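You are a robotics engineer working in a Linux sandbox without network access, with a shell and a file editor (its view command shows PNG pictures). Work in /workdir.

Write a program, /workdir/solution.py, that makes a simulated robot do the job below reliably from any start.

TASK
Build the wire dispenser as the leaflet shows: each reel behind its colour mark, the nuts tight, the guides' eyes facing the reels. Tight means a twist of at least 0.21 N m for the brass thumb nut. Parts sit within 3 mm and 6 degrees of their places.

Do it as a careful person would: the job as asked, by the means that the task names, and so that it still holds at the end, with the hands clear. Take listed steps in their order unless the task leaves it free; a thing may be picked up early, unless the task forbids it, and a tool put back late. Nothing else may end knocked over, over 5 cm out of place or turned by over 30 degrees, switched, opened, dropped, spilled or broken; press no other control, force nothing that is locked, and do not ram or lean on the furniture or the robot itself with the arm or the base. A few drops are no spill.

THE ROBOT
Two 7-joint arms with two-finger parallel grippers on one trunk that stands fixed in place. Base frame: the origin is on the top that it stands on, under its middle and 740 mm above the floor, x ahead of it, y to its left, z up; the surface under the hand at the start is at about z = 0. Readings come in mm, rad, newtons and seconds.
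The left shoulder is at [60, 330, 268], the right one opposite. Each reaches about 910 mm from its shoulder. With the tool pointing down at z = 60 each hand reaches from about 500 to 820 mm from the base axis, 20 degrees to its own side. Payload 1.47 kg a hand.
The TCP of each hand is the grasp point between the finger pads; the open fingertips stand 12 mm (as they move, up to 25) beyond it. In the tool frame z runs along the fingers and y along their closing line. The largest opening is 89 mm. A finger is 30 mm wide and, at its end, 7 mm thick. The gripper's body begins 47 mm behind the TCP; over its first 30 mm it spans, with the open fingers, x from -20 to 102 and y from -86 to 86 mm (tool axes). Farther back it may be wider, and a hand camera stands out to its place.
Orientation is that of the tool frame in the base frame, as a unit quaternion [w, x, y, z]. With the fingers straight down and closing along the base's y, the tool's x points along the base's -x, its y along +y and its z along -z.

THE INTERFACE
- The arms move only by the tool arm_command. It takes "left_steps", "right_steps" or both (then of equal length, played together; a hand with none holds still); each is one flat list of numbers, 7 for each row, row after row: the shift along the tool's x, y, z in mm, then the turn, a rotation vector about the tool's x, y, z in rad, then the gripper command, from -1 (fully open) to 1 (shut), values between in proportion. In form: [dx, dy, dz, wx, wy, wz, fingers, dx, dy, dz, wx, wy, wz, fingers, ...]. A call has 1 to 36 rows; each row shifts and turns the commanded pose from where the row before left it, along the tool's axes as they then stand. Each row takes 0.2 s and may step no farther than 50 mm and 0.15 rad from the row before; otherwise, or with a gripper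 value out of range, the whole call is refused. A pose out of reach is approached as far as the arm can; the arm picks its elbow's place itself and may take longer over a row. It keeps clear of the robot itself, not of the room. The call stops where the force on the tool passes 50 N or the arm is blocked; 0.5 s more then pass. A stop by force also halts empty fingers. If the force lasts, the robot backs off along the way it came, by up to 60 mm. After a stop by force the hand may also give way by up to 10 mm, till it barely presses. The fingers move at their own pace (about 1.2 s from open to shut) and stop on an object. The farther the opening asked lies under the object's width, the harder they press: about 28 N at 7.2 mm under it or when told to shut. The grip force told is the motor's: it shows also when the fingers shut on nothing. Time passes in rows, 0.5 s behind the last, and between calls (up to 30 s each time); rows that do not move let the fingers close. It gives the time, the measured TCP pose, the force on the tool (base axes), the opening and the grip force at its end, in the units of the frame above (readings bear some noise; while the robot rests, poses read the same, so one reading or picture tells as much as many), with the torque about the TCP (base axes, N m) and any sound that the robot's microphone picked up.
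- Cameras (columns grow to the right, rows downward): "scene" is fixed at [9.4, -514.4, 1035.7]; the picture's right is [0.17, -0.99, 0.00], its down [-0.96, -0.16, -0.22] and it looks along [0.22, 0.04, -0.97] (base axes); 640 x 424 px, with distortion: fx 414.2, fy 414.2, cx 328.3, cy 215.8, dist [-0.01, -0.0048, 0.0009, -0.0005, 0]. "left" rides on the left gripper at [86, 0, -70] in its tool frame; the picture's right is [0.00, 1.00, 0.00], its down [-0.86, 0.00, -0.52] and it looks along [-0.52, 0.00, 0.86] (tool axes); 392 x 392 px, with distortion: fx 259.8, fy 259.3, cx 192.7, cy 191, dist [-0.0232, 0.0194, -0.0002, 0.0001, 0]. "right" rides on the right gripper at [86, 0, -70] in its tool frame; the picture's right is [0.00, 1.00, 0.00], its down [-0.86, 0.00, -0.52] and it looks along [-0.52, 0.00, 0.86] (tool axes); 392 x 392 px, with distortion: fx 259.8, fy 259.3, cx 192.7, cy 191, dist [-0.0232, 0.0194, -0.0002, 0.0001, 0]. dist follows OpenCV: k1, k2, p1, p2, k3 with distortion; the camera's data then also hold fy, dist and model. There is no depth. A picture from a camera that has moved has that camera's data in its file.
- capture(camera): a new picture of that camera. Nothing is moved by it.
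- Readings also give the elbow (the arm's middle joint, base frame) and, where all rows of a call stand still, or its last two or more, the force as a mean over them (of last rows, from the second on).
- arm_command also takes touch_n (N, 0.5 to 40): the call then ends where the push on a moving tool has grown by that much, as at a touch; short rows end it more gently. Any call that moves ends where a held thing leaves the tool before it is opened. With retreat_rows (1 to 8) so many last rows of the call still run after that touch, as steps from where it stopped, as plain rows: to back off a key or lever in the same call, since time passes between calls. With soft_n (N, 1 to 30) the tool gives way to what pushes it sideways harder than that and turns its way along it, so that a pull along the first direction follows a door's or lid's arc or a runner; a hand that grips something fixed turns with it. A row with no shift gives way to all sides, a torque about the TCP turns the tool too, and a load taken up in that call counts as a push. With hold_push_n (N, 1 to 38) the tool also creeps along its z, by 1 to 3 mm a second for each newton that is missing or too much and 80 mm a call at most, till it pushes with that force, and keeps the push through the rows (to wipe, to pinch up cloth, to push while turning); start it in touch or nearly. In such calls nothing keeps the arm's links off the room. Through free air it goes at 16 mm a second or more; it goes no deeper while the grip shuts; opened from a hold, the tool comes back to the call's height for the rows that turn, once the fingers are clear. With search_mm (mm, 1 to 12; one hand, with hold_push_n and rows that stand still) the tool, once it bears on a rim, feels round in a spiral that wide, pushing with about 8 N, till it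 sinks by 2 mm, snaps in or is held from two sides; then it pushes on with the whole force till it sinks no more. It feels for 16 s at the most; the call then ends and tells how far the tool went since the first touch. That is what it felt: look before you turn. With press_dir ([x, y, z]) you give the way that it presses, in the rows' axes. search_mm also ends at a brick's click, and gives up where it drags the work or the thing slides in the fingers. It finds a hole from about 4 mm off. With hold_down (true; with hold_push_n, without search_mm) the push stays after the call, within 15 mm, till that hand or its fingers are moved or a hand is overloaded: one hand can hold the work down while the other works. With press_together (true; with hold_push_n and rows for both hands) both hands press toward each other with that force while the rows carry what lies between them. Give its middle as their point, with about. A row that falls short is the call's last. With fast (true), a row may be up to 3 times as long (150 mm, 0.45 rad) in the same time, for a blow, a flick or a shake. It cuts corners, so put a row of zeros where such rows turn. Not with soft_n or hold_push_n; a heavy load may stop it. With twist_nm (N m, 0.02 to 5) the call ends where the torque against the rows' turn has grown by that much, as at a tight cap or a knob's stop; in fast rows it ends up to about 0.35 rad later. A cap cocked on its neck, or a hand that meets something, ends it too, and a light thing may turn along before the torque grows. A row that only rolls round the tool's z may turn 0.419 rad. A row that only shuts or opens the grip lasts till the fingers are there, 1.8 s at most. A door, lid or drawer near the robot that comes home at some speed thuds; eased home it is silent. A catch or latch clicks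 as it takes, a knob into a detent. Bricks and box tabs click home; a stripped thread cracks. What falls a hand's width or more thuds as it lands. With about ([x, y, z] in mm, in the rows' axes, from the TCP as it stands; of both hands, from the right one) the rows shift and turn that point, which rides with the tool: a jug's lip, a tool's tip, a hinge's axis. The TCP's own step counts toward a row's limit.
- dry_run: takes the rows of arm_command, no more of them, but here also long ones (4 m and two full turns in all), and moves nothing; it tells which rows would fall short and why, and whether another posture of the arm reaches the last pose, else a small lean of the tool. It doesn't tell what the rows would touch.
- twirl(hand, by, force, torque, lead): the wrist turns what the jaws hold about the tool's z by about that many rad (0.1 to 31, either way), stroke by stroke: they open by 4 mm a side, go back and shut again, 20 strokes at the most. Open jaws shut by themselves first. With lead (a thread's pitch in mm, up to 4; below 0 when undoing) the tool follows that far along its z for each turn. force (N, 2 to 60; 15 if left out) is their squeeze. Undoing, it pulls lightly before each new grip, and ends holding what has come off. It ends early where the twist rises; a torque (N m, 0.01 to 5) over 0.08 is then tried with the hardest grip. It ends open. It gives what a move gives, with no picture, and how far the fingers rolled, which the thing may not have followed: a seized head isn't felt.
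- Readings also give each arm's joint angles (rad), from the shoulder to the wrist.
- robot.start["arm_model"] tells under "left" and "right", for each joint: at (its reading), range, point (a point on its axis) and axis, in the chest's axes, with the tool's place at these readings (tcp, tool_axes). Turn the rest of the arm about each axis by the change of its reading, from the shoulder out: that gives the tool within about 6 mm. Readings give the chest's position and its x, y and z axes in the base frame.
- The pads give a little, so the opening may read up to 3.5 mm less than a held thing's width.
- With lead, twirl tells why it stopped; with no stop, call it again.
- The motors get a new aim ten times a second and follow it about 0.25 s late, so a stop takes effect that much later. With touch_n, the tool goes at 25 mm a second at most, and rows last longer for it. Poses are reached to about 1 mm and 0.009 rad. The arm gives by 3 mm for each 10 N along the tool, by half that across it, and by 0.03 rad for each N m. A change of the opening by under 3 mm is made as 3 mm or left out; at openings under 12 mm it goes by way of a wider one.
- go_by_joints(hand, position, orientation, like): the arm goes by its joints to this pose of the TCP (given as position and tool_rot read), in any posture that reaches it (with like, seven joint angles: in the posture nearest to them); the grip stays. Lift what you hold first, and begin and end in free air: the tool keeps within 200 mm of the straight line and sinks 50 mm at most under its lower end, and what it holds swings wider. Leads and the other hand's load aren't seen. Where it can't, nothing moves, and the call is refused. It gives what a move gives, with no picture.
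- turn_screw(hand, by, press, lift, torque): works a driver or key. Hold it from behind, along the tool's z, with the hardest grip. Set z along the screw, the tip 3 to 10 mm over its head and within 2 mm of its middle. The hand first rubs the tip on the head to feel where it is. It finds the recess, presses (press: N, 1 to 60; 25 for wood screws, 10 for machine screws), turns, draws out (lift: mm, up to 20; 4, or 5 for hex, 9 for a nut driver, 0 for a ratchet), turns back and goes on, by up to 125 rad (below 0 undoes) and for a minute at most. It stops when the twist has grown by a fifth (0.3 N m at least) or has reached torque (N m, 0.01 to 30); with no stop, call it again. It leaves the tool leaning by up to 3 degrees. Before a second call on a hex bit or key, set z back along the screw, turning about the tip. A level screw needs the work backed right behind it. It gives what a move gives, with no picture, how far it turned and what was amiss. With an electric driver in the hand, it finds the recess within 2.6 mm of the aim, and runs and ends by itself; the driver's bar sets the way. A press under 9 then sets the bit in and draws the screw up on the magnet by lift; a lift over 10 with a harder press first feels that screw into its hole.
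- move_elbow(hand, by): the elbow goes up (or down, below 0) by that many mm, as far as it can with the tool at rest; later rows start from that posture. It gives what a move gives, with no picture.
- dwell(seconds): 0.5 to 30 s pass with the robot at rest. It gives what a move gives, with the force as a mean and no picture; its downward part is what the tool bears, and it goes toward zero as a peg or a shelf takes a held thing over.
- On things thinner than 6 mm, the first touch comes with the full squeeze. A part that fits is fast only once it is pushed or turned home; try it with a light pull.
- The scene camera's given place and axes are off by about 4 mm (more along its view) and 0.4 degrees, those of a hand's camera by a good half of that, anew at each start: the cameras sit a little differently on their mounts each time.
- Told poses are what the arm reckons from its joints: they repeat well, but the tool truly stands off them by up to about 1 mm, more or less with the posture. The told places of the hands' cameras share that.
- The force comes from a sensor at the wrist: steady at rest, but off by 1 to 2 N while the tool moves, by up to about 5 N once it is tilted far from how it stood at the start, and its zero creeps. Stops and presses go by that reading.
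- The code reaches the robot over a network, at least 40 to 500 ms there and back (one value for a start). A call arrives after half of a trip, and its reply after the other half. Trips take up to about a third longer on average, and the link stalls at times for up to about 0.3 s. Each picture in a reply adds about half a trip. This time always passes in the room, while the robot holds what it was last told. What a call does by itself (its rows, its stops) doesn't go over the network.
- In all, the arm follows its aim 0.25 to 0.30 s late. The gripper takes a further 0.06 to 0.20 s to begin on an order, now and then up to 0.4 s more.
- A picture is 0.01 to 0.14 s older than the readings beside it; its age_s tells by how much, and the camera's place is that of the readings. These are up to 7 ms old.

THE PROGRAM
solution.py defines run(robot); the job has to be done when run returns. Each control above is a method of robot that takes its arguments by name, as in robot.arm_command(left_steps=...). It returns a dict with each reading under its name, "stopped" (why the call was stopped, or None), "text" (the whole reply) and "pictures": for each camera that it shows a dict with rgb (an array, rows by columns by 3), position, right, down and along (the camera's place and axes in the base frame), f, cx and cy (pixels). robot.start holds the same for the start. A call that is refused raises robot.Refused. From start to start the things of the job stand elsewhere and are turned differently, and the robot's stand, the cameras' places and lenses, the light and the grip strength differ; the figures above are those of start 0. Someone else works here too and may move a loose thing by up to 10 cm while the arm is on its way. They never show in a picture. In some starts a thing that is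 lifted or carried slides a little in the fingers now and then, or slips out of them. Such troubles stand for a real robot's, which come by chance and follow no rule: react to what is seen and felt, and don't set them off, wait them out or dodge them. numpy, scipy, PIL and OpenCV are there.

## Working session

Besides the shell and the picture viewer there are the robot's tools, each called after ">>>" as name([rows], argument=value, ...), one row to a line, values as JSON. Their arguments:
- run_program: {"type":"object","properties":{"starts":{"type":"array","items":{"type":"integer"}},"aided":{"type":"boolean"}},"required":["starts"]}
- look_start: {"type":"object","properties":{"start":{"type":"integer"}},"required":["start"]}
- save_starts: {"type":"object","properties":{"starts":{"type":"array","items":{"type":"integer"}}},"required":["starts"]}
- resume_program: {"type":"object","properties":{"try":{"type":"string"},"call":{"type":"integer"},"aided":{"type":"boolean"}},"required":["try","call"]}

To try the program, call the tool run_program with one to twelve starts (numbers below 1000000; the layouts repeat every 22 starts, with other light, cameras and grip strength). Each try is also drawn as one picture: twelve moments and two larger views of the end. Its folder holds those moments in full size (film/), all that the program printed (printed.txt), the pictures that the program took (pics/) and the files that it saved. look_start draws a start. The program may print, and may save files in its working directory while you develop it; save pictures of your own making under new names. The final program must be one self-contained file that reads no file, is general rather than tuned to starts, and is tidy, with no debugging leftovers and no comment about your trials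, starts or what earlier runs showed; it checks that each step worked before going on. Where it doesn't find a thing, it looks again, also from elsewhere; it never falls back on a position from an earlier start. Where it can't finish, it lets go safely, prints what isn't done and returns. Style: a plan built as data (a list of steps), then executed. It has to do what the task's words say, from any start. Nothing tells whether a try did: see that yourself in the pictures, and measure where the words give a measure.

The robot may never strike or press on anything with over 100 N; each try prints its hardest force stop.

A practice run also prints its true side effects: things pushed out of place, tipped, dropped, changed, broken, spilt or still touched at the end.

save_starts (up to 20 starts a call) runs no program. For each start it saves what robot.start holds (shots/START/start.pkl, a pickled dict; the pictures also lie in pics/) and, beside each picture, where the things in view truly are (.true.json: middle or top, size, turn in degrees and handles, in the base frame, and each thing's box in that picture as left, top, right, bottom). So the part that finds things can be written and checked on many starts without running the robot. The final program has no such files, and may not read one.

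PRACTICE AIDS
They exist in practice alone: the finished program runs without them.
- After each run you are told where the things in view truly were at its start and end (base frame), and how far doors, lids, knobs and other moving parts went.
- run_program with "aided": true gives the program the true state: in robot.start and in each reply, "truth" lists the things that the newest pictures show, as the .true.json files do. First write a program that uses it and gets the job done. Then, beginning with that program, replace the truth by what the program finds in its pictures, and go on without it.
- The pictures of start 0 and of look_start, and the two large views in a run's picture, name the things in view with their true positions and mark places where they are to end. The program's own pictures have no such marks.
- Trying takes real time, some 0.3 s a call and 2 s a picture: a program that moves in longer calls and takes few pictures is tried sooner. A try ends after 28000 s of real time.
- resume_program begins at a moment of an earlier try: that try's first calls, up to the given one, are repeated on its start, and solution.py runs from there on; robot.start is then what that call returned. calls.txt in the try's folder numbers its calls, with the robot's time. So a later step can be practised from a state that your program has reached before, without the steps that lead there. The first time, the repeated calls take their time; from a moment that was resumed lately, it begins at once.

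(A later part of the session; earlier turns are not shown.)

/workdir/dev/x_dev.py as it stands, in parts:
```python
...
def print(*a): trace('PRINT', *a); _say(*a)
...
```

View /workdir/runs/027_start75/film.png

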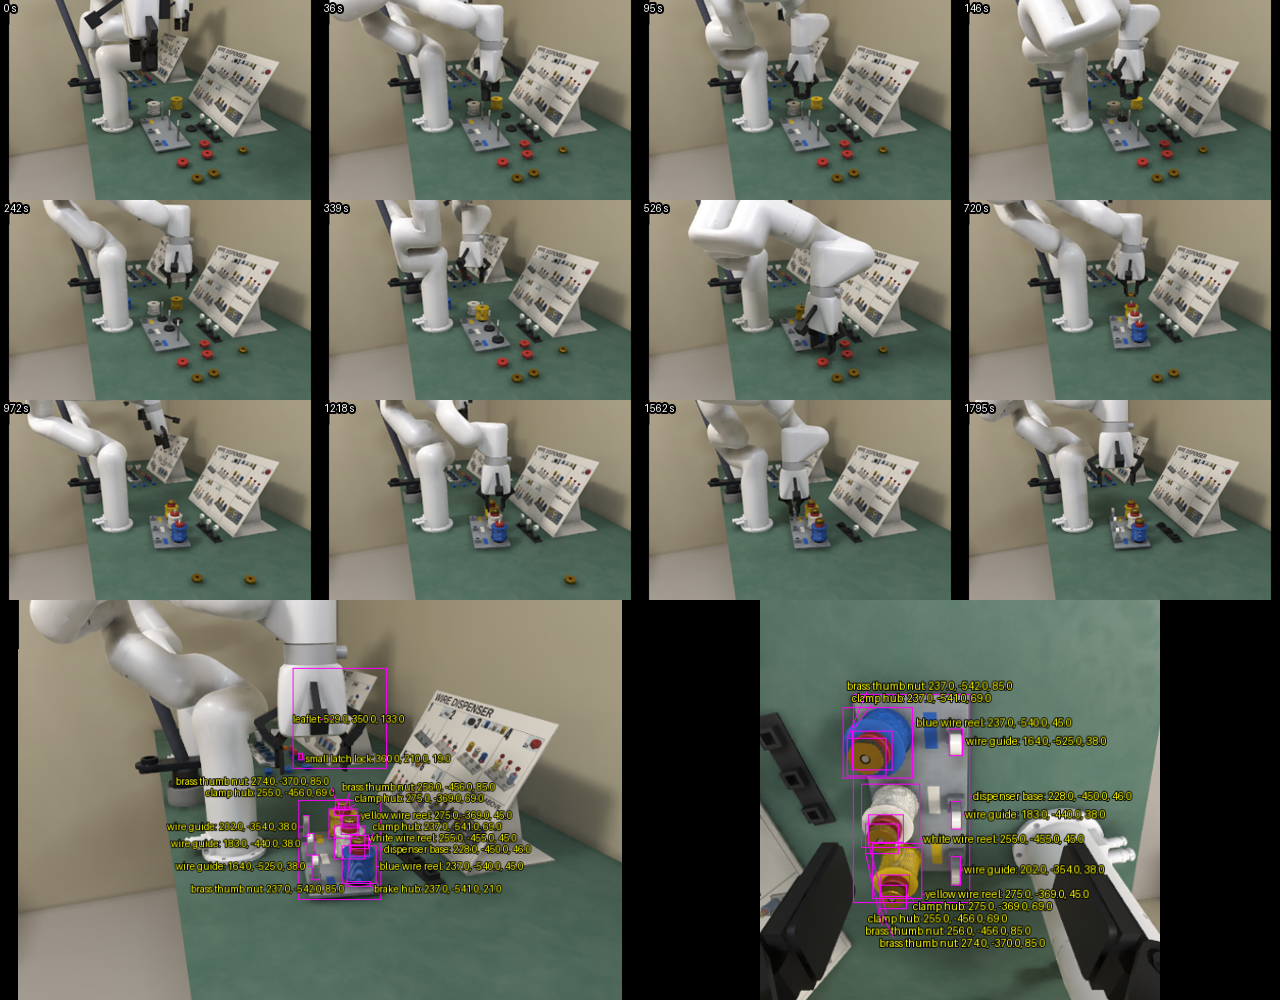

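>>> run_program(starts=[79,82,83,85,87,88,89,91,93,102], aided=false)

```text
start 79: the program ran to its end; ended at 1183 s after 509 calls; force stops 0; side effects: none; picture: runs/028_start79/film.png
truly, at the start (base frame, mm): dispenser base middle [250.0, -436.0, 46.0], turned -92.0 degrees; brake hub middle [363.0, -388.0, 9.0], turned 169.0 degrees; yellow wire reel middle [332.0, -245.0, 23.0], turned 173.0 degrees; clamp hub middle [132.0, -537.0, 9.0], turned 149.0 degrees; wire guide middle [368.0, -458.0, 30.0], turned -90.0 degrees; brake hub middle [375.0, -321.0, 9.0], turned -178.0 degrees; clamp hub middle [255.0, -615.0, 9.0], turned 177.0 degrees; wire guide middle [368.0, -510.0, 30.0], turned -90.0 degrees; brake hub middle [359.0, -139.0, 9.0], turned 149.0 degrees; clamp hub middle [354.0, -621.0, 9.0], turned 163.0 degrees; wire guide middle [368.0, -562.0, 30.0], turned -90.0 degrees; brass thumb nut middle [167.0, -720.0, 7.0], turned -150.0 degrees; brass thumb nut middle [158.0, -595.0, 7.0], turned 179.0 degrees; brass thumb nut middle [315.0, -731.0, 7.0], turned 166.0 degrees; small retainer middle [360.0, 140.0, 7.0], turned -82.0 degrees
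truly, at the end (base frame, mm): dispenser base middle [249.0, -435.0, 46.0], turned -92.0 degrees; yellow wire reel middle [281.0, -349.0, 45.0], turned 170.0 degrees; clamp hub middle [278.0, -437.0, 69.0], turned 148.0 degrees; wire guide middle [203.0, -433.0, 38.0], turned -94.0 degrees; brake hub middle [274.0, -525.0, 21.0], turned 102.0 degrees; white wire reel middle [278.0, -437.0, 45.0], turned 178.0 degrees; clamp hub middle [281.0, -348.0, 69.0], turned 175.0 degrees; wire guide middle [207.0, -345.0, 38.0], turned -93.0 degrees; brake hub middle [281.0, -349.0, 21.0], turned 147.0 degrees; blue wire reel middle [274.0, -525.0, 45.0], turned -170.0 degrees; clamp hub middle [274.0, -525.0, 69.0], turned 160.0 degrees; wire guide middle [199.0, -521.0, 38.0], turned -92.0 degrees; brass thumb nut middle [281.0, -348.0, 85.0], turned -155.0 degrees; brass thumb nut middle [274.0, -524.0, 85.0], turned 143.0 degrees; brass thumb nut middle [277.0, -436.0, 85.0], turned 127.0 degrees; leaflet middle [534.0, -512.0, 133.0], turned -83.0 degrees
The dispenser is built.

start 82: the program ran to its end; ended at 1260 s after 533 calls; force stops 0; side effects: none; picture: runs/028_start82/film.png
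truly, at the start (base frame, mm): dispenser base middle [230.0, -448.0, 46.0], turned -101.0 degrees; brake hub middle [364.0, -375.0, 9.0], turned 168.0 degrees; yellow wire reel middle [301.0, -244.0, 23.0], turned 173.0 degrees; clamp hub middle [134.0, -624.0, 9.0], turned 175.0 degrees; wire guide middle [368.0, -458.0, 30.0], turned -90.0 degrees; brake hub middle [415.0, -287.0, 9.0], turned 155.0 degrees; white wire reel middle [155.0, -258.0, 23.0], turned 169.0 degrees; clamp hub middle [249.0, -648.0, 9.0], turned 165.0 degrees; wire guide middle [368.0, -510.0, 30.0], turned -90.0 degrees; brake hub middle [311.0, -166.0, 9.0], turned 147.0 degrees; blue wire reel middle [199.0, -154.0, 23.0], turned 179.0 degrees; clamp hub middle [330.0, -629.0, 9.0], turned 177.0 degrees; wire guide middle [368.0, -562.0, 30.0], turned -90.0 degrees; brass thumb nut middle [81.0, -658.0, 7.0], turned -175.0 degrees; brass thumb nut middle [192.0, -698.0, 7.0], turned -148.0 degrees; brass thumb nut middle [347.0, -680.0, 7.0], turned 178.0 degrees
truly, at the end (base frame, mm): dispenser base middle [229.0, -447.0, 46.0], turned -100.0 degrees; yellow wire reel middle [274.0, -367.0, 45.0], turned 178.0 degrees; clamp hub middle [257.0, -453.0, 69.0], turned 179.0 degrees; wire guide middle [185.0, -439.0, 38.0], turned -101.0 degrees; brake hub middle [274.0, -366.0, 21.0], turned 156.0 degrees; white wire reel middle [257.0, -452.0, 45.0], turned 83.0 degrees; clamp hub middle [273.0, -366.0, 69.0], turned 169.0 degrees; wire guide middle [168.0, -525.0, 38.0], turned -101.0 degrees; blue wire reel middle [241.0, -539.0, 45.0], turned 169.0 degrees; clamp hub middle [241.0, -539.0, 69.0], turned -178.0 degrees; wire guide middle [200.0, -352.0, 38.0], turned -101.0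 degrees; brass thumb nut middle [273.0, -366.0, 85.0], turned 169.0 degrees; brass thumb nut middle [241.0, -539.0, 85.0], turned -154.0 degrees; brass thumb nut middle [257.0, -452.0, 85.0], turned 153.0 degrees; small latch lock middle [360.0, 210.0, 19.0], turned -90.0 degrees; leaflet middle [529.0, 350.0, 133.0], turned -90.0 degrees
The dispenser is built.

start 83: the program ran to its end; ended at 1223 s after 560 calls; force stops 0; side effects: none; picture: runs/028_start83/film.png
truly, at the start (base frame, mm): dispenser base middle [237.0, -453.0, 46.0], turned -96.0 degrees; brake hub middle [354.0, -395.0, 9.0], turned 163.0 degrees; yellow wire reel middle [311.0, -246.0, 23.0], turned -171.0 degrees; clamp hub middle [117.0, -510.0, 9.0], turned -144.0 degrees; wire guide middle [368.0, -458.0, 30.0], turned -90.0 degrees; brake hub middle [355.0, -314.0, 9.0], turned 177.0 degrees; white wire reel middle [181.0, -265.0, 23.0], turned 158.0 degrees; clamp hub middle [232.0, -618.0, 9.0], turned 177.0 degrees; wire guide middle [368.0, -510.0, 30.0], turned -90.0 degrees; brake hub middle [319.0, -132.0, 9.0], turned 170.0 degrees; blue wire reel middle [195.0, -136.0, 23.0], turned -164.0 degrees; clamp hub middle [318.0, -657.0, 9.0], turned -178.0 degrees; wire guide middle [368.0, -562.0, 30.0], turned -90.0 degrees; brass thumb nut middle [101.0, -597.0, 7.0], turned 173.0 degrees; brass thumb nut middle [242.0, -729.0, 7.0], turned -170.0 degrees; brass thumb nut middle [390.0, -693.0, 7.0], turned 170.0 degrees
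truly, at the end (base frame, mm): dispenser base middle [236.0, -453.0, 46.0], turned -95.0 degrees; brake hub middle [257.0, -543.0, 21.0], turned 162.0 degrees; yellow wire reel middle [272.0, -368.0, 45.0], turned -158.0 degrees; clamp hub middle [264.0, -455.0, 69.0], turned -150.0 degrees; wire guide middle [183.0, -537.0, 38.0], turned -95.0 degrees; brake hub middle [264.0, -455.0, 21.0], turned 175.0 degrees; white wire reel middle [264.0, -455.0, 45.0], turned 93.0 degrees; clamp hub middle [256.0, -542.0, 69.0], turned 172.0 degrees; wire guide middle [190.0, -449.0, 38.0], turned -95.0 degrees; brake hub middle [271.0, -368.0, 21.0], turned 168.0 degrees; blue wire reel middle [257.0, -542.0, 45.0], turned 174.0 degrees; clamp hub middle [272.0, -368.0, 69.0], turned 176.0 degrees; wire guide middle [198.0, -361.0, 38.0], turned -95.0 degrees; brass thumb nut middle [264.0, -455.0, 85.0], turned 135.0 degrees; brass thumb nut middle [256.0, -543.0, 85.0], turned 158.0 degrees; brass thumb nut middle [272.0, -368.0, 85.0], turned 152.0 degrees
The yellow wire reel has slipped out of the fingers.
The blue wire reel has slipped out of the fingers.
reel 3: the blue wire reel is not in its place
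The dispenser is built.

start 85: the program ran to its end; ended at 1402 s after 548 calls; force stops 0; side effects: none; picture: runs/028_start85/film.png
truly, at the start (base frame, mm): dispenser base middle [247.0, -437.0, 46.0], turned -94.0 degrees; brake hub middle [370.0, -398.0, 9.0], turned 176.0 degrees; yellow wire reel middle [310.0, -253.0, 23.0], turned -176.0 degrees; clamp hub middle [189.0, -615.0, 9.0], turned -155.0 degrees; wire guide middle [368.0, -458.0, 30.0], turned -90.0 degrees; brake hub middle [391.0, -289.0, 9.0], turned 179.0 degrees; white wire reel middle [190.0, -256.0, 23.0], turned 170.0 degrees; clamp hub middle [291.0, -609.0, 9.0], turned 168.0 degrees; wire guide middle [368.0, -510.0, 30.0], turned -90.0 degrees; brake hub middle [323.0, -169.0, 9.0], turned -155.0 degrees; blue wire reel middle [148.0, -164.0, 23.0], turned 178.0 degrees; clamp hub middle [427.0, -626.0, 9.0], turned -161.0 degrees; wire guide middle [368.0, -562.0, 30.0], turned -90.0 degrees; brass thumb nut middle [193.0, -689.0, 7.0], turned 142.0 degrees; brass thumb nut middle [266.0, -728.0, 7.0], turned 178.0 degrees; brass thumb nut middle [326.0, -685.0, 7.0], turned -174.0 degrees
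truly, at the end (base frame, mm): dispenser base middle [246.0, -436.0, 46.0], turned -94.0 degrees; brake hub middle [268.0, -526.0, 21.0], turned 174.0 degrees; yellow wire reel middle [280.0, -350.0, 45.0], turned -180.0 degrees; clamp hub middle [280.0, -351.0, 69.0], turned -159.0 degrees; wire guide middle [206.0, -346.0, 38.0], turned -94.0 degrees; brake hub middle [280.0, -350.0, 21.0], turned 177.0 degrees; white wire reel middle [274.0, -438.0, 45.0], turned 167.0 degrees; clamp hub middle [268.0, -526.0, 69.0], turned 165.0 degrees; wire guide middle [200.0, -433.0, 38.0], turned -94.0 degrees; brake hub middle [274.0, -438.0, 21.0], turned -157.0 degrees; blue wire reel middle [268.0, -526.0, 45.0], turned 15.0 degrees; clamp hub middle [274.0, -438.0, 69.0], turned -166.0 degrees; wire guide middle [195.0, -521.0, 38.0], turned -94.0 degrees; brass thumb nut middle [280.0, -350.0, 85.0], turned 113.0 degrees; brass thumb nut middle [269.0, -526.0, 85.0], turned 151.0 degrees; brass thumb nut middle [274.0, -438.0, 85.0], turned 157.0 degrees
The blue wire reel has slipped out of the fingers.
reel 3: the blue wire reel is not in its place
The dispenser is built.

start 87: the program ran to its end; ended at 1375 s after 618 calls; force stops 0; side effects: none; picture: runs/028_start87/film.png
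truly, at the start (base frame, mm): dispenser base middle [233.0, -440.0, 46.0], turned -93.0 degrees; brake hub middle [391.0, -391.0, 9.0], turned -177.0 degrees; yellow wire reel middle [353.0, -253.0, 23.0], turned 180.0 degrees; clamp hub middle [212.0, -672.0, 9.0], turned 174.0 degrees; wire guide middle [368.0, -458.0, 30.0], turned -90.0 degrees; brake hub middle [399.0, -321.0, 9.0], turned 180.0 degrees; white wire reel middle [189.0, -251.0, 23.0], turned 170.0 degrees; clamp hub middle [207.0, -618.0, 9.0], turned 174.0 degrees; wire guide middle [368.0, -510.0, 30.0], turned -90.0 degrees; brake hub middle [264.0, -140.0, 9.0], turned -161.0 degrees; blue wire reel middle [272.0, -240.0, 23.0], turned -178.0 degrees; clamp hub middle [386.0, -613.0, 9.0], turned -160.0 degrees; wire guide middle [368.0, -562.0, 30.0], turned -90.0 degrees; brass thumb nut middle [202.0, -740.0, 7.0], turned -160.0 degrees; brass thumb nut middle [281.0, -718.0, 7.0], turned -160.0 degrees; brass thumb nut middle [418.0, -713.0, 7.0], turned 159.0 degrees
truly, at the end (base frame, mm): dispenser base middle [240.0, -439.0, 46.0], turned -96.0 degrees; brake hub middle [258.0, -530.0, 21.0], turned -171.0 degrees; yellow wire reel middle [278.0, -354.0, 45.0], turned 177.0 degrees; clamp hub middle [267.0, -442.0, 69.0], turned 168.0 degrees; wire guide middle [185.0, -521.0, 38.0], turned -96.0 degrees; brake hub middle [268.0, -442.0, 21.0], turned 174.0 degrees; white wire reel middle [267.0, -442.0, 45.0], turned 180.0 degrees; clamp hub middle [278.0, -354.0, 69.0], turned 175.0 degrees; wire guide middle [194.0, -434.0, 38.0], turned -96.0 degrees; brake hub middle [278.0, -354.0, 21.0], turned -165.0 degrees; blue wire reel middle [258.0, -530.0, 45.0], turned 176.0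 degrees; clamp hub middle [258.0, -529.0, 69.0], turned -167.0 degrees; wire guide middle [203.0, -346.0, 38.0], turned -96.0 degrees; brass thumb nut middle [277.0, -354.0, 85.0], turned 168.0 degrees; brass thumb nut middle [259.0, -529.0, 85.0], turned 169.0 degrees; brass thumb nut middle [268.0, -442.0, 85.0], turned 127.0 degrees
brake hub 3: the brake hub is not where it was
nut 1: the brass thumb nut is not where it was
The dispenser is built.

start 88: the program ran to its end; ended at 1182 s after 542 calls; force stops 0; side effects: none; picture: runs/028_start88/film.png
truly, at the start (base frame, mm): dispenser base middle [226.0, -464.0, 46.0], turned -82.0 degrees; brake hub middle [404.0, -386.0, 9.0], turned 173.0 degrees; yellow wire reel middle [393.0, -250.0, 23.0], turned -175.0 degrees; clamp hub middle [156.0, -650.0, 9.0], turned 179.0 degrees; wire guide middle [368.0, -458.0, 30.0], turned -90.0 degrees; brake hub middle [317.0, -288.0, 9.0], turned 172.0 degrees; white wire reel middle [242.0, -278.0, 23.0], turned 163.0 degrees; clamp hub middle [285.0, -675.0, 9.0], turned -176.0 degrees; wire guide middle [368.0, -510.0, 30.0], turned -90.0 degrees; brake hub middle [404.0, -165.0, 9.0], turned -177.0 degrees; clamp hub middle [347.0, -610.0, 9.0], turned -180.0 degrees; wire guide middle [368.0, -562.0, 30.0], turned -90.0 degrees; brass thumb nut middle [146.0, -704.0, 7.0], turned 157.0 degrees; brass thumb nut middle [229.0, -725.0, 7.0], turned 174.0 degrees; brass thumb nut middle [401.0, -632.0, 7.0], turned -166.0 degrees; small retainer middle [360.0, 140.0, 7.0], turned -82.0 degrees
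truly, at the end (base frame, mm): dispenser base middle [242.0, -457.0, 46.0], turned -90.0 degrees; yellow wire reel middle [272.0, -369.0, 45.0], turned 179.0 degrees; clamp hub middle [270.0, -457.0, 69.0], turned 166.0 degrees; wire guide middle [196.0, -369.0, 38.0], turned -90.0 degrees; white wire reel middle [269.0, -458.0, 45.0], turned 149.0 degrees; clamp hub middle [271.0, -369.0, 69.0], turned 180.0 degrees; wire guide middle [196.0, -457.0, 38.0], turned -90.0 degrees; brake hub middle [270.0, -458.0, 21.0], turned -175.0 degrees; blue wire reel middle [270.0, -545.0, 45.0], turned 150.0 degrees; clamp hub middle [270.0, -545.0, 69.0], turned 164.0 degrees; wire guide middle [196.0, -546.0, 38.0], turned -90.0 degrees; brass thumb nut middle [270.0, -369.0, 85.0], turned 137.0 degrees; brass thumb nut middle [270.0, -457.0, 85.0], turned 179.0 degrees; brass thumb nut middle [270.0, -545.0, 85.0], turned 171.0 degrees; small latch lock middle [360.0, 210.0, 19.0], turned -90.0 degrees; leaflet middle [529.0, 350.0, 133.0], turned -90.0 degrees
The dispenser is built.

start 89: the program ran to its end; ended at 1407 s after 594 calls; force stops 0; side effects: none; picture: runs/028_start89/film.png
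truly, at the start (base frame, mm): dispenser base middle [223.0, -469.0, 46.0], turned -84.0 degrees; brake hub middle [348.0, -382.0, 9.0], turned -178.0 degrees; yellow wire reel middle [301.0, -281.0, 23.0], turned 179.0 degrees; clamp hub middle [218.0, -632.0, 9.0], turned 180.0 degrees; wire guide middle [368.0, -458.0, 30.0], turned -90.0 degrees; brake hub middle [397.0, -275.0, 9.0], turned 147.0 degrees; clamp hub middle [271.0, -639.0, 9.0], turned -179.0 degrees; wire guide middle [368.0, -510.0, 30.0], turned -90.0 degrees; brake hub middle [332.0, -172.0, 9.0], turned -157.0 degrees; blue wire reel middle [148.0, -150.0, 23.0], turned 148.0 degrees; clamp hub middle [345.0, -611.0, 9.0], turned -169.0 degrees; wire guide middle [368.0, -562.0, 30.0], turned -90.0 degrees; brass thumb nut middle [182.0, -688.0, 7.0], turned 172.0 degrees; brass thumb nut middle [214.0, -737.0, 7.0], turned 179.0 degrees; brass thumb nut middle [380.0, -687.0, 7.0], turned 164.0 degrees; small retainer middle [360.0, 140.0, 7.0], turned -82.0 degrees
truly, at the end (base frame, mm): dispenser base middle [238.0, -462.0, 46.0], turned -91.0 degrees; yellow wire reel middle [269.0, -374.0, 45.0], turned -174.0 degrees; clamp hub middle [266.0, -463.0, 69.0], turned 180.0 degrees; wire guide middle [191.0, -550.0, 38.0], turned -91.0 degrees; brake hub middle [268.0, -375.0, 21.0], turned 145.0 degrees; white wire reel middle [265.0, -463.0, 45.0], turned 166.0 degrees; clamp hub middle [268.0, -375.0, 69.0], turned -172.0 degrees; wire guide middle [194.0, -374.0, 38.0], turned -91.0 degrees; brake hub middle [266.0, -463.0, 21.0], turned -156.0 degrees; blue wire reel middle [265.0, -551.0, 45.0], turned 147.0 degrees; clamp hub middle [264.0, -551.0, 69.0], turned -169.0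 degrees; wire guide middle [192.0, -461.0, 38.0], turned -91.0 degrees; brass thumb nut middle [265.0, -551.0, 85.0], turned 145.0 degrees; brass thumb nut middle [266.0, -463.0, 85.0], turned 154.0 degrees; brass thumb nut middle [268.0, -375.0, 85.0], turned 109.0 degrees; small latch lock middle [360.0, 210.0, 19.0], turned -90.0 degrees
reel 2: the white wire reel is not where it was
The dispenser is built.

start 91: the program ran to its end; ended at 1353 s after 546 calls; force stops 0; side effects: none; picture: runs/028_start91/film.png
truly, at the start (base frame, mm): dispenser base middle [219.0, -444.0, 46.0], turned -88.0 degrees; brake hub middle [353.0, -396.0, 9.0], turned -155.0 degrees; yellow wire reel middle [303.0, -242.0, 23.0], turned 177.0 degrees; clamp hub middle [173.0, -622.0, 9.0], turned -162.0 degrees; wire guide middle [368.0, -458.0, 30.0], turned -90.0 degrees; brake hub middle [339.0, -310.0, 9.0], turned 178.0 degrees; white wire reel middle [167.0, -262.0, 23.0], turned -175.0 degrees; clamp hub middle [241.0, -664.0, 9.0], turned 151.0 degrees; wire guide middle [368.0, -510.0, 30.0], turned -90.0 degrees; brake hub middle [299.0, -167.0, 9.0], turned 175.0 degrees; blue wire reel middle [183.0, -149.0, 23.0], turned -176.0 degrees; clamp hub middle [306.0, -642.0, 9.0], turned 168.0 degrees; wire guide middle [368.0, -562.0, 30.0], turned -90.0 degrees; brass thumb nut middle [157.0, -697.0, 7.0], turned 162.0 degrees; brass thumb nut middle [258.0, -725.0, 7.0], turned 174.0 degrees; brass thumb nut middle [424.0, -652.0, 7.0], turned 156.0 degrees
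truly, at the end (base frame, mm): dispenser base middle [239.0, -438.0, 46.0], turned -98.0 degrees; brake hub middle [254.0, -529.0, 21.0], turned -168.0 degrees; yellow wire reel middle [279.0, -355.0, 45.0], turned 177.0 degrees; clamp hub middle [266.0, -442.0, 69.0], turned -172.0 degrees; wire guide middle [193.0, -432.0, 38.0], turned -98.0 degrees; brake hub middle [278.0, -354.0, 21.0], turned 177.0 degrees; white wire reel middle [265.0, -442.0, 45.0], turned 133.0 degrees; clamp hub middle [254.0, -529.0, 69.0], turned 142.0 degrees; wire guide middle [181.0, -519.0, 38.0], turned -98.0 degrees; brake hub middle [266.0, -442.0, 21.0], turned 169.0 degrees; blue wire reel middle [254.0, -529.0, 45.0], turned 131.0 degrees; clamp hub middle [279.0, -355.0, 69.0], turned 163.0 degrees; wire guide middle [205.0, -345.0, 38.0], turned -98.0 degrees; brass thumb nut middle [278.0, -355.0, 85.0], turned 140.0 degrees; brass thumb nut middle [266.0, -442.0, 85.0], turned 157.0 degrees; brass thumb nut middle [255.0, -529.0, 85.0], turned 122.0 degrees
The dispenser is built.

start 93: the program ran to its end; ended at 1370 s after 535 calls; force stops 0; side effects: none; picture: runs/028_start93/film.png
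truly, at the start (base frame, mm): dispenser base middle [223.0, -453.0, 46.0], turned -89.0 degrees; brake hub middle [330.0, -391.0, 9.0], turned -163.0 degrees; yellow wire reel middle [305.0, -272.0, 23.0], turned 170.0 degrees; clamp hub middle [88.0, -569.0, 9.0], turned 161.0 degrees; wire guide middle [368.0, -458.0, 30.0], turned -90.0 degrees; brake hub middle [371.0, -312.0, 9.0], turned 180.0 degrees; white wire reel middle [225.0, -257.0, 23.0], turned -178.0 degrees; clamp hub middle [212.0, -622.0, 9.0], turned -171.0 degrees; wire guide middle [368.0, -510.0, 30.0], turned -90.0 degrees; brake hub middle [308.0, -141.0, 9.0], turned 154.0 degrees; blue wire reel middle [167.0, -157.0, 23.0], turned 160.0 degrees; clamp hub middle [393.0, -656.0, 9.0], turned -172.0 degrees; wire guide middle [368.0, -562.0, 30.0], turned -90.0 degrees; brass thumb nut middle [131.0, -661.0, 7.0], turned 159.0 degrees; brass thumb nut middle [223.0, -701.0, 7.0], turned -167.0 degrees; brass thumb nut middle [382.0, -719.0, 7.0], turned -163.0 degrees
truly, at the end (base frame, mm): dispenser base middle [238.0, -450.0, 46.0], turned -96.0 degrees; brake hub middle [255.0, -540.0, 21.0], turned 158.0 degrees; yellow wire reel middle [277.0, -365.0, 45.0], turned 171.0 degrees; clamp hub middle [276.0, -365.0, 69.0], turned 167.0 degrees; wire guide middle [202.0, -357.0, 38.0], turned -97.0 degrees; brake hub middle [265.0, -453.0, 21.0], turned -171.0 degrees; white wire reel middle [265.0, -453.0, 45.0], turned 176.0 degrees; clamp hub middle [265.0, -453.0, 69.0], turned -176.0 degrees; wire guide middle [183.0, -532.0, 38.0], turned -97.0 degrees; brake hub middle [276.0, -365.0, 21.0], turned 150.0 degrees; blue wire reel middle [255.0, -540.0, 45.0], turned 138.0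 degrees; clamp hub middle [255.0, -540.0, 69.0], turned -179.0 degrees; wire guide middle [192.0, -445.0, 38.0], turned -97.0 degrees; brass thumb nut middle [276.0, -365.0, 85.0], turned 126.0 degrees; brass thumb nut middle [256.0, -540.0, 85.0], turned 140.0 degrees; brass thumb nut middle [266.0, -453.0, 85.0], turned 165.0 degrees
The dispenser is built.

start 102: the program ran to its end; ended at 1310 s after 541 calls; force stops 0; side effects: none; picture: runs/028_start102/film.png
truly, at the start (base frame, mm): dispenser base middle [225.0, -444.0, 46.0], turned -87.0 degrees; brake hub middle [362.0, -372.0, 9.0], turned -173.0 degrees; yellow wire reel middle [301.0, -256.0, 23.0], turned 179.0 degrees; clamp hub middle [186.0, -636.0, 9.0], turned 150.0 degrees; wire guide middle [368.0, -458.0, 30.0], turned -90.0 degrees; brake hub middle [374.0, -270.0, 9.0], turned -177.0 degrees; white wire reel middle [187.0, -267.0, 23.0], turned 175.0 degrees; clamp hub middle [289.0, -615.0, 9.0], turned -175.0 degrees; wire guide middle [368.0, -510.0, 30.0], turned -90.0 degrees; brake hub middle [232.0, -158.0, 9.0], turned 171.0 degrees; blue wire reel middle [118.0, -184.0, 23.0], turned 167.0 degrees; clamp hub middle [378.0, -627.0, 9.0], turned -178.0 degrees; wire guide middle [368.0, -562.0, 30.0], turned -90.0 degrees; brass thumb nut middle [107.0, -667.0, 7.0], turned -168.0 degrees; brass thumb nut middle [232.0, -696.0, 7.0], turned 178.0 degrees; brass thumb nut middle [316.0, -685.0, 7.0], turned 148.0 degrees
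truly, at the end (base frame, mm): dispenser base middle [241.0, -439.0, 46.0], turned -95.0 degrees; yellow wire reel middle [278.0, -354.0, 45.0], turned -177.0 degrees; clamp hub middle [277.0, -354.0, 69.0], turned 144.0 degrees; wire guide middle [203.0, -347.0, 38.0], turned -95.0 degrees; brake hub middle [261.0, -529.0, 21.0], turned 179.0 degrees; white wire reel middle [268.0, -441.0, 45.0], turned 126.0 degrees; clamp hub middle [269.0, -442.0, 69.0], turned -180.0 degrees; wire guide middle [195.0, -435.0, 38.0], turned -95.0 degrees; blue wire reel middle [261.0, -529.0, 45.0], turned 117.0 degrees; clamp hub middle [261.0, -529.0, 69.0], turned -172.0 degrees; wire guide middle [188.0, -522.0, 38.0], turned -95.0 degrees; brass thumb nut middle [262.0, -529.0, 85.0], turned 175.0 degrees; brass thumb nut middle [276.0, -354.0, 85.0], turned 148.0 degrees; brass thumb nut middle [269.0, -441.0, 85.0], turned 112.0 degrees; small latch lock middle [360.0, 210.0, 19.0], turned -90.0 degrees; leaflet middle [536.0, -534.0, 133.0], turned -93.0 degrees
The dispenser is built.
```

View /workdir/runs/028_start83/film.png

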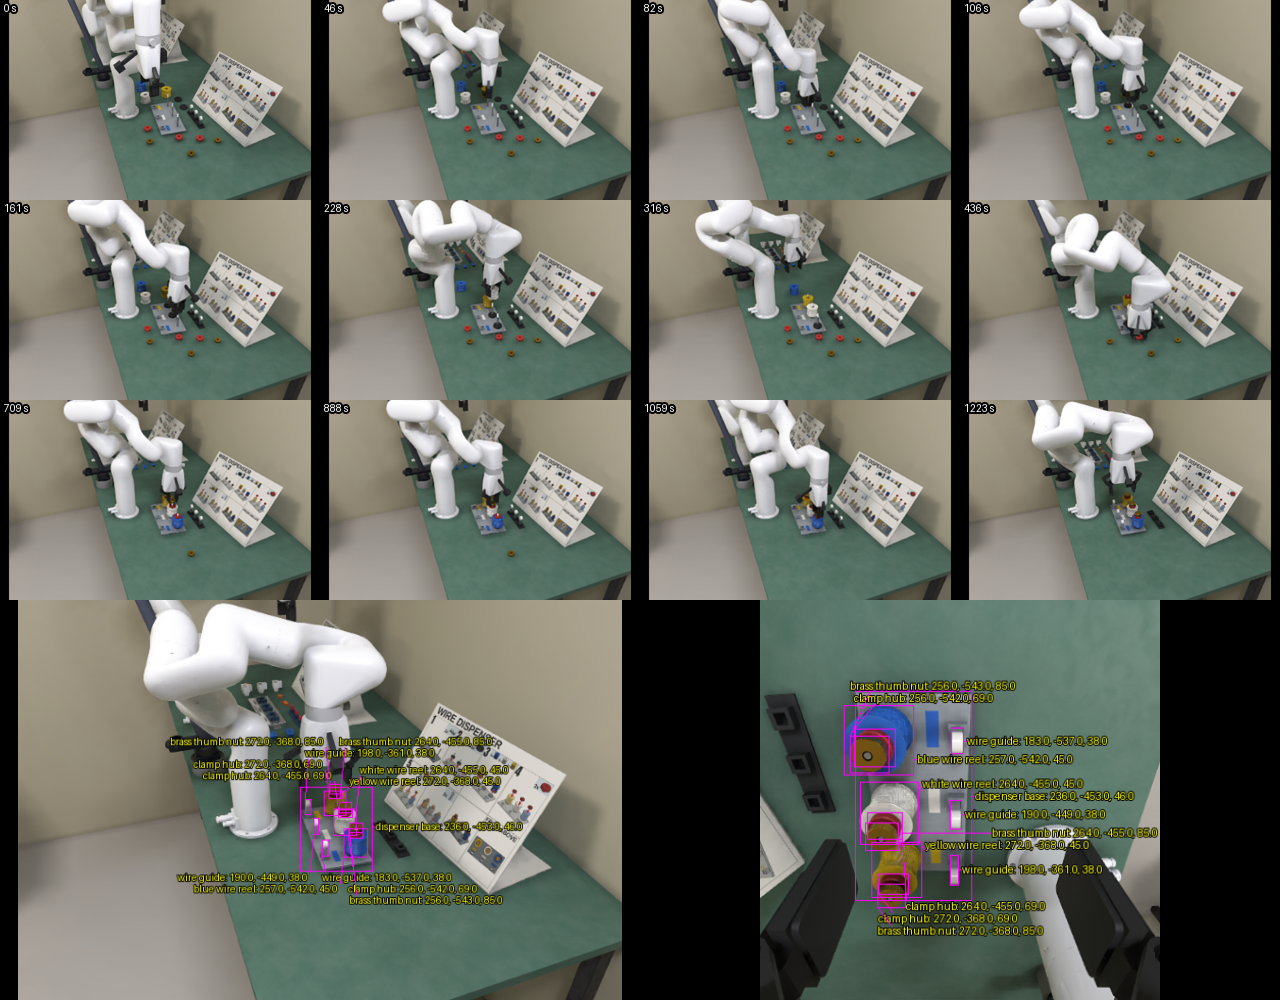

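View /workdir/runs/028_start85/film.png

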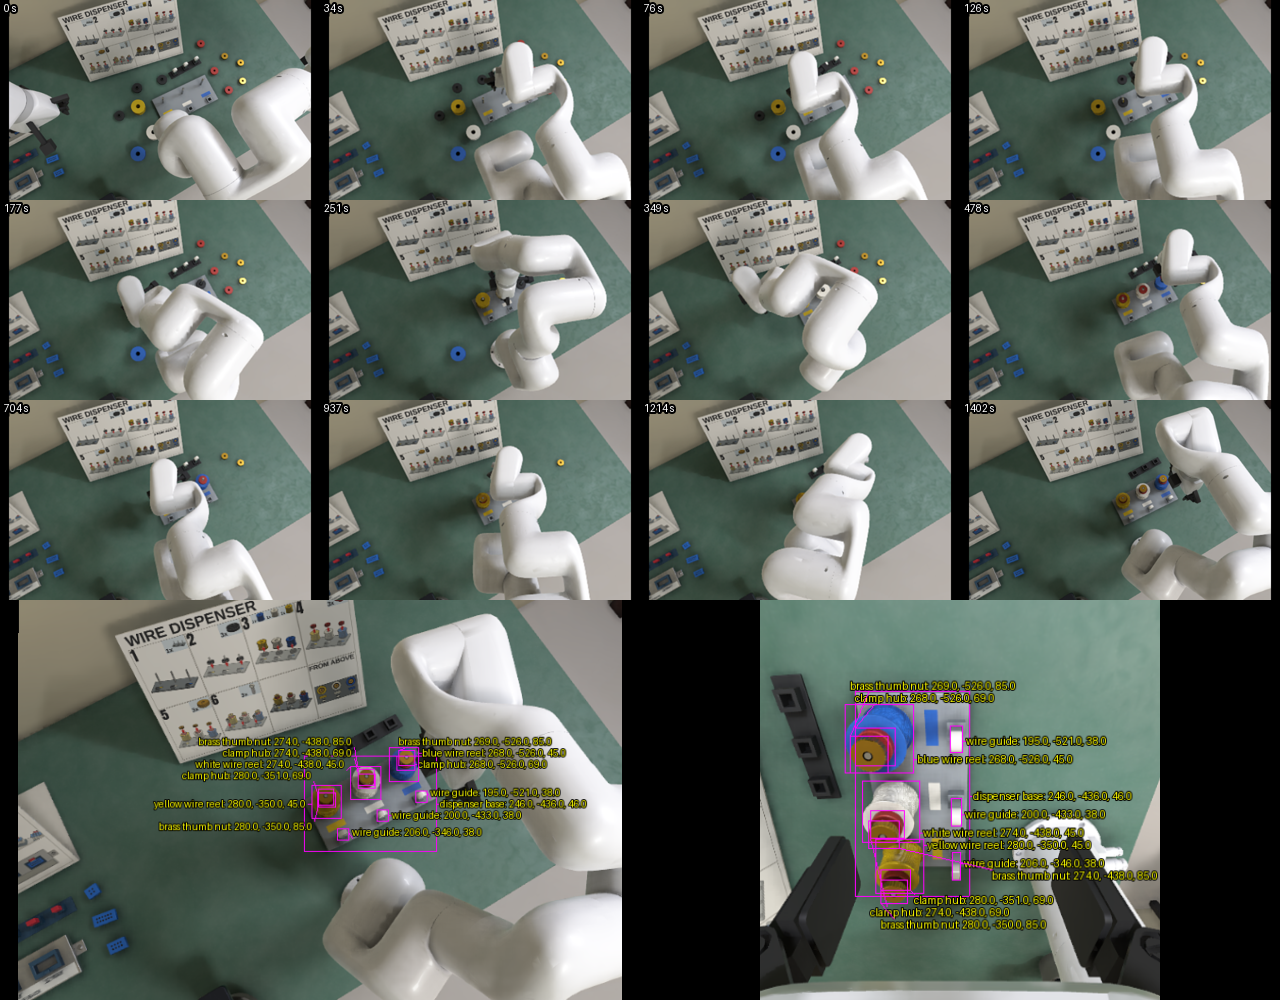

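```bash
cd /workdir; ls runs/028_start83 runs/028_start83/film; for d in runs/027_* runs/028_*; do echo "== $d"; cat $d/printed.txt; done; cmp solution.py tmp/solution_027.py && echo same
```

```text
runs/028_start83:
calls.txt
film
film.png
pics
printed.txt
solution.py

runs/028_start83/film:
00_0s.png
01_46s.png
02_82s.png
03_106s.png
04_161s.png
05_228s.png
06_316s.png
07_436s.png
08_709s.png
09_888s.png
10_1059s.png
11_1223s.png
== runs/027_start72
brake hub 2: the brake hub is not where it was
The dispenser is built.
== runs/027_start73
The dispenser is built.
== runs/027_start74
The dispenser is built.
== runs/027_start75
brake hub 3: the brake hub is not where it was
reel 3: the part has left the fingers
nut 2: the part has left the fingers
guide 3: the wire guide does not go in
The dispenser is built.
== runs/027_start76
clamp hub 2: the clamp hub is not where it was
The dispenser is built.
== runs/027_start77
The dispenser is built.
== runs/027_start78
The dispenser is built.
== runs/027_start81
brake hub 3: the brake hub is not where it was
The dispenser is built.
== runs/027_start84
brake hub 1: the brake hub is not where it was
The dispenser is built.
== runs/027_start86
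The dispenser is built.
== runs/027_start90
The dispenser is built.
== runs/027_start92
nut 1: the part has left the fingers
nut 1: the part has left the fingers
The dispenser is built.
== runs/028_start102
The dispenser is built.
== runs/028_start79
The dispenser is built.
== runs/028_start82
The dispenser is built.
== runs/028_start83
The yellow wire reel has slipped out of the fingers.
The blue wire reel has slipped out of the fingers.
reel 3: the blue wire reel is not in its place
The dispenser is built.
== runs/028_start85
The blue wire reel has slipped out of the fingers.
reel 3: the blue wire reel is not in its place
The dispenser is built.
== runs/028_start87
brake hub 3: the brake hub is not where it was
nut 1: the brass thumb nut is not where it was
The dispenser is built.
== runs/028_start88
The dispenser is built.
== runs/028_start89
reel 2: the white wire reel is not where it was
The dispenser is built.
== runs/028_start91
The dispenser is built.
== runs/028_start93
The dispenser is built.
same
```

```bash
cd /workdir; cat > tmp/meas028.py <<'E'
import numpy as np
# start: base(x,y,turn), stack parts (x,y), guides (x,y,turn)
D={
79:((249,-435,-92),[(281,-349),(278,-437),(274,-525),(278,-437),(281,-348),(281,-349),(274,-525),(274,-525),(281,-348),(274,-524),(277,-436)],[(203,-433,-94),(207,-345,-93),(199,-521,-92)]),
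82:((229,-447,-100),[(274,-367),(257,-453),(274,-366),(257,-452),(273,-366),(241,-539),(241,-539),(273,-366),(241,-539),(257,-452)],[(185,-439,-101),(168,-525,-101),(200,-352,-101)]),
83:((236,-453,-95),[(257,-543),(272,-368),(264,-455),(256,-542),(271,-368),(257,-542),(256,-543)],[(183,-537,-95),(190,-449,-95),(198,-361,-95)]),
85:((246,-436,-94),[(268,-526),(280,-350),(280,-351),(274,-438),(269,-526)],[(206,-346,-94),(200,-433,-94),(195,-521,-94)]),
87:((240,-439,-96),[(258,-530),(278,-354),(267,-442),(268,-442),(258,-529),(277,-354),(259,-529)],[(185,-521,-96),(194,-434,-96),(203,-346,-96)]),
88:((242,-457,-90),[(272,-369),(270,-457),(269,-458),(271,-369),(270,-458),(270,-545),(270,-369)],[(196,-369,-90),(196,-457,-90),(196,-546,-90)]),
89:((238,-462,-91),[(269,-374),(266,-463),(268,-375),(265,-463),(265,-551),(264,-551)],[(191,-550,-91),(194,-374,-91),(192,-461,-91)]),
91:((239,-438,-98),[(254,-529),(279,-355),(266,-442),(278,-354),(265,-442),(278,-355),(255,-529)],[(193,-432,-98),(181,-519,-98),(205,-345,-98)]),
93:((238,-450,-96),[(255,-540),(277,-365),(276,-365),(265,-453),(256,-540),(266,-453)],[(202,-357,-97),(183,-532,-97),(192,-445,-97)]),
102:((241,-439,-95),[(278,-354),(277,-354),(261,-529),(268,-441),(269,-442),(262,-529),(276,-354),(269,-441)],[(203,-347,-95),(195,-435,-95),(188,-522,-95)]),
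}
for s,(b,st,g) in D.items():
    a=np.radians(b[2]);R=np.array([[np.cos(a),np.sin(a)],[-np.sin(a),np.cos(a)]])
    def off(p,v):
        q=R@(np.array(p[:2],float)-b[:2]); return min(np.hypot(q[0]-u,q[1]-v) for u in(-88,0,88))
    print(s,'stack %.1f'%max(off(p,28) for p in st),'guide %.1f'%max(off(p,-46) for p in g),'turn',max(abs(p[2]-b[2]) for p in g))
E
python3 tmp/meas028.py; grep -nE "open\(|np\.load|pickle|truth|imwrite|\.save" solution.py; python3 -m py_compile solution.py && echo ok
```

```text
79 stack 1.4 guide 1.0 turn 2
82 stack 2.8 guide 1.3 turn 1
83 stack 1.4 guide 0.6 turn 0
85 stack 1.2 guide 1.1 turn 0
87 stack 1.0 guide 0.8 turn 0
88 stack 2.0 guide 1.0 turn 0
89 stack 1.6 guide 1.0 turn 0
91 stack 1.7 guide 0.9 turn 0
93 stack 2.0 guide 0.9 turn 1
102 stack 1.5 guide 0.8 turn 0
ok
```

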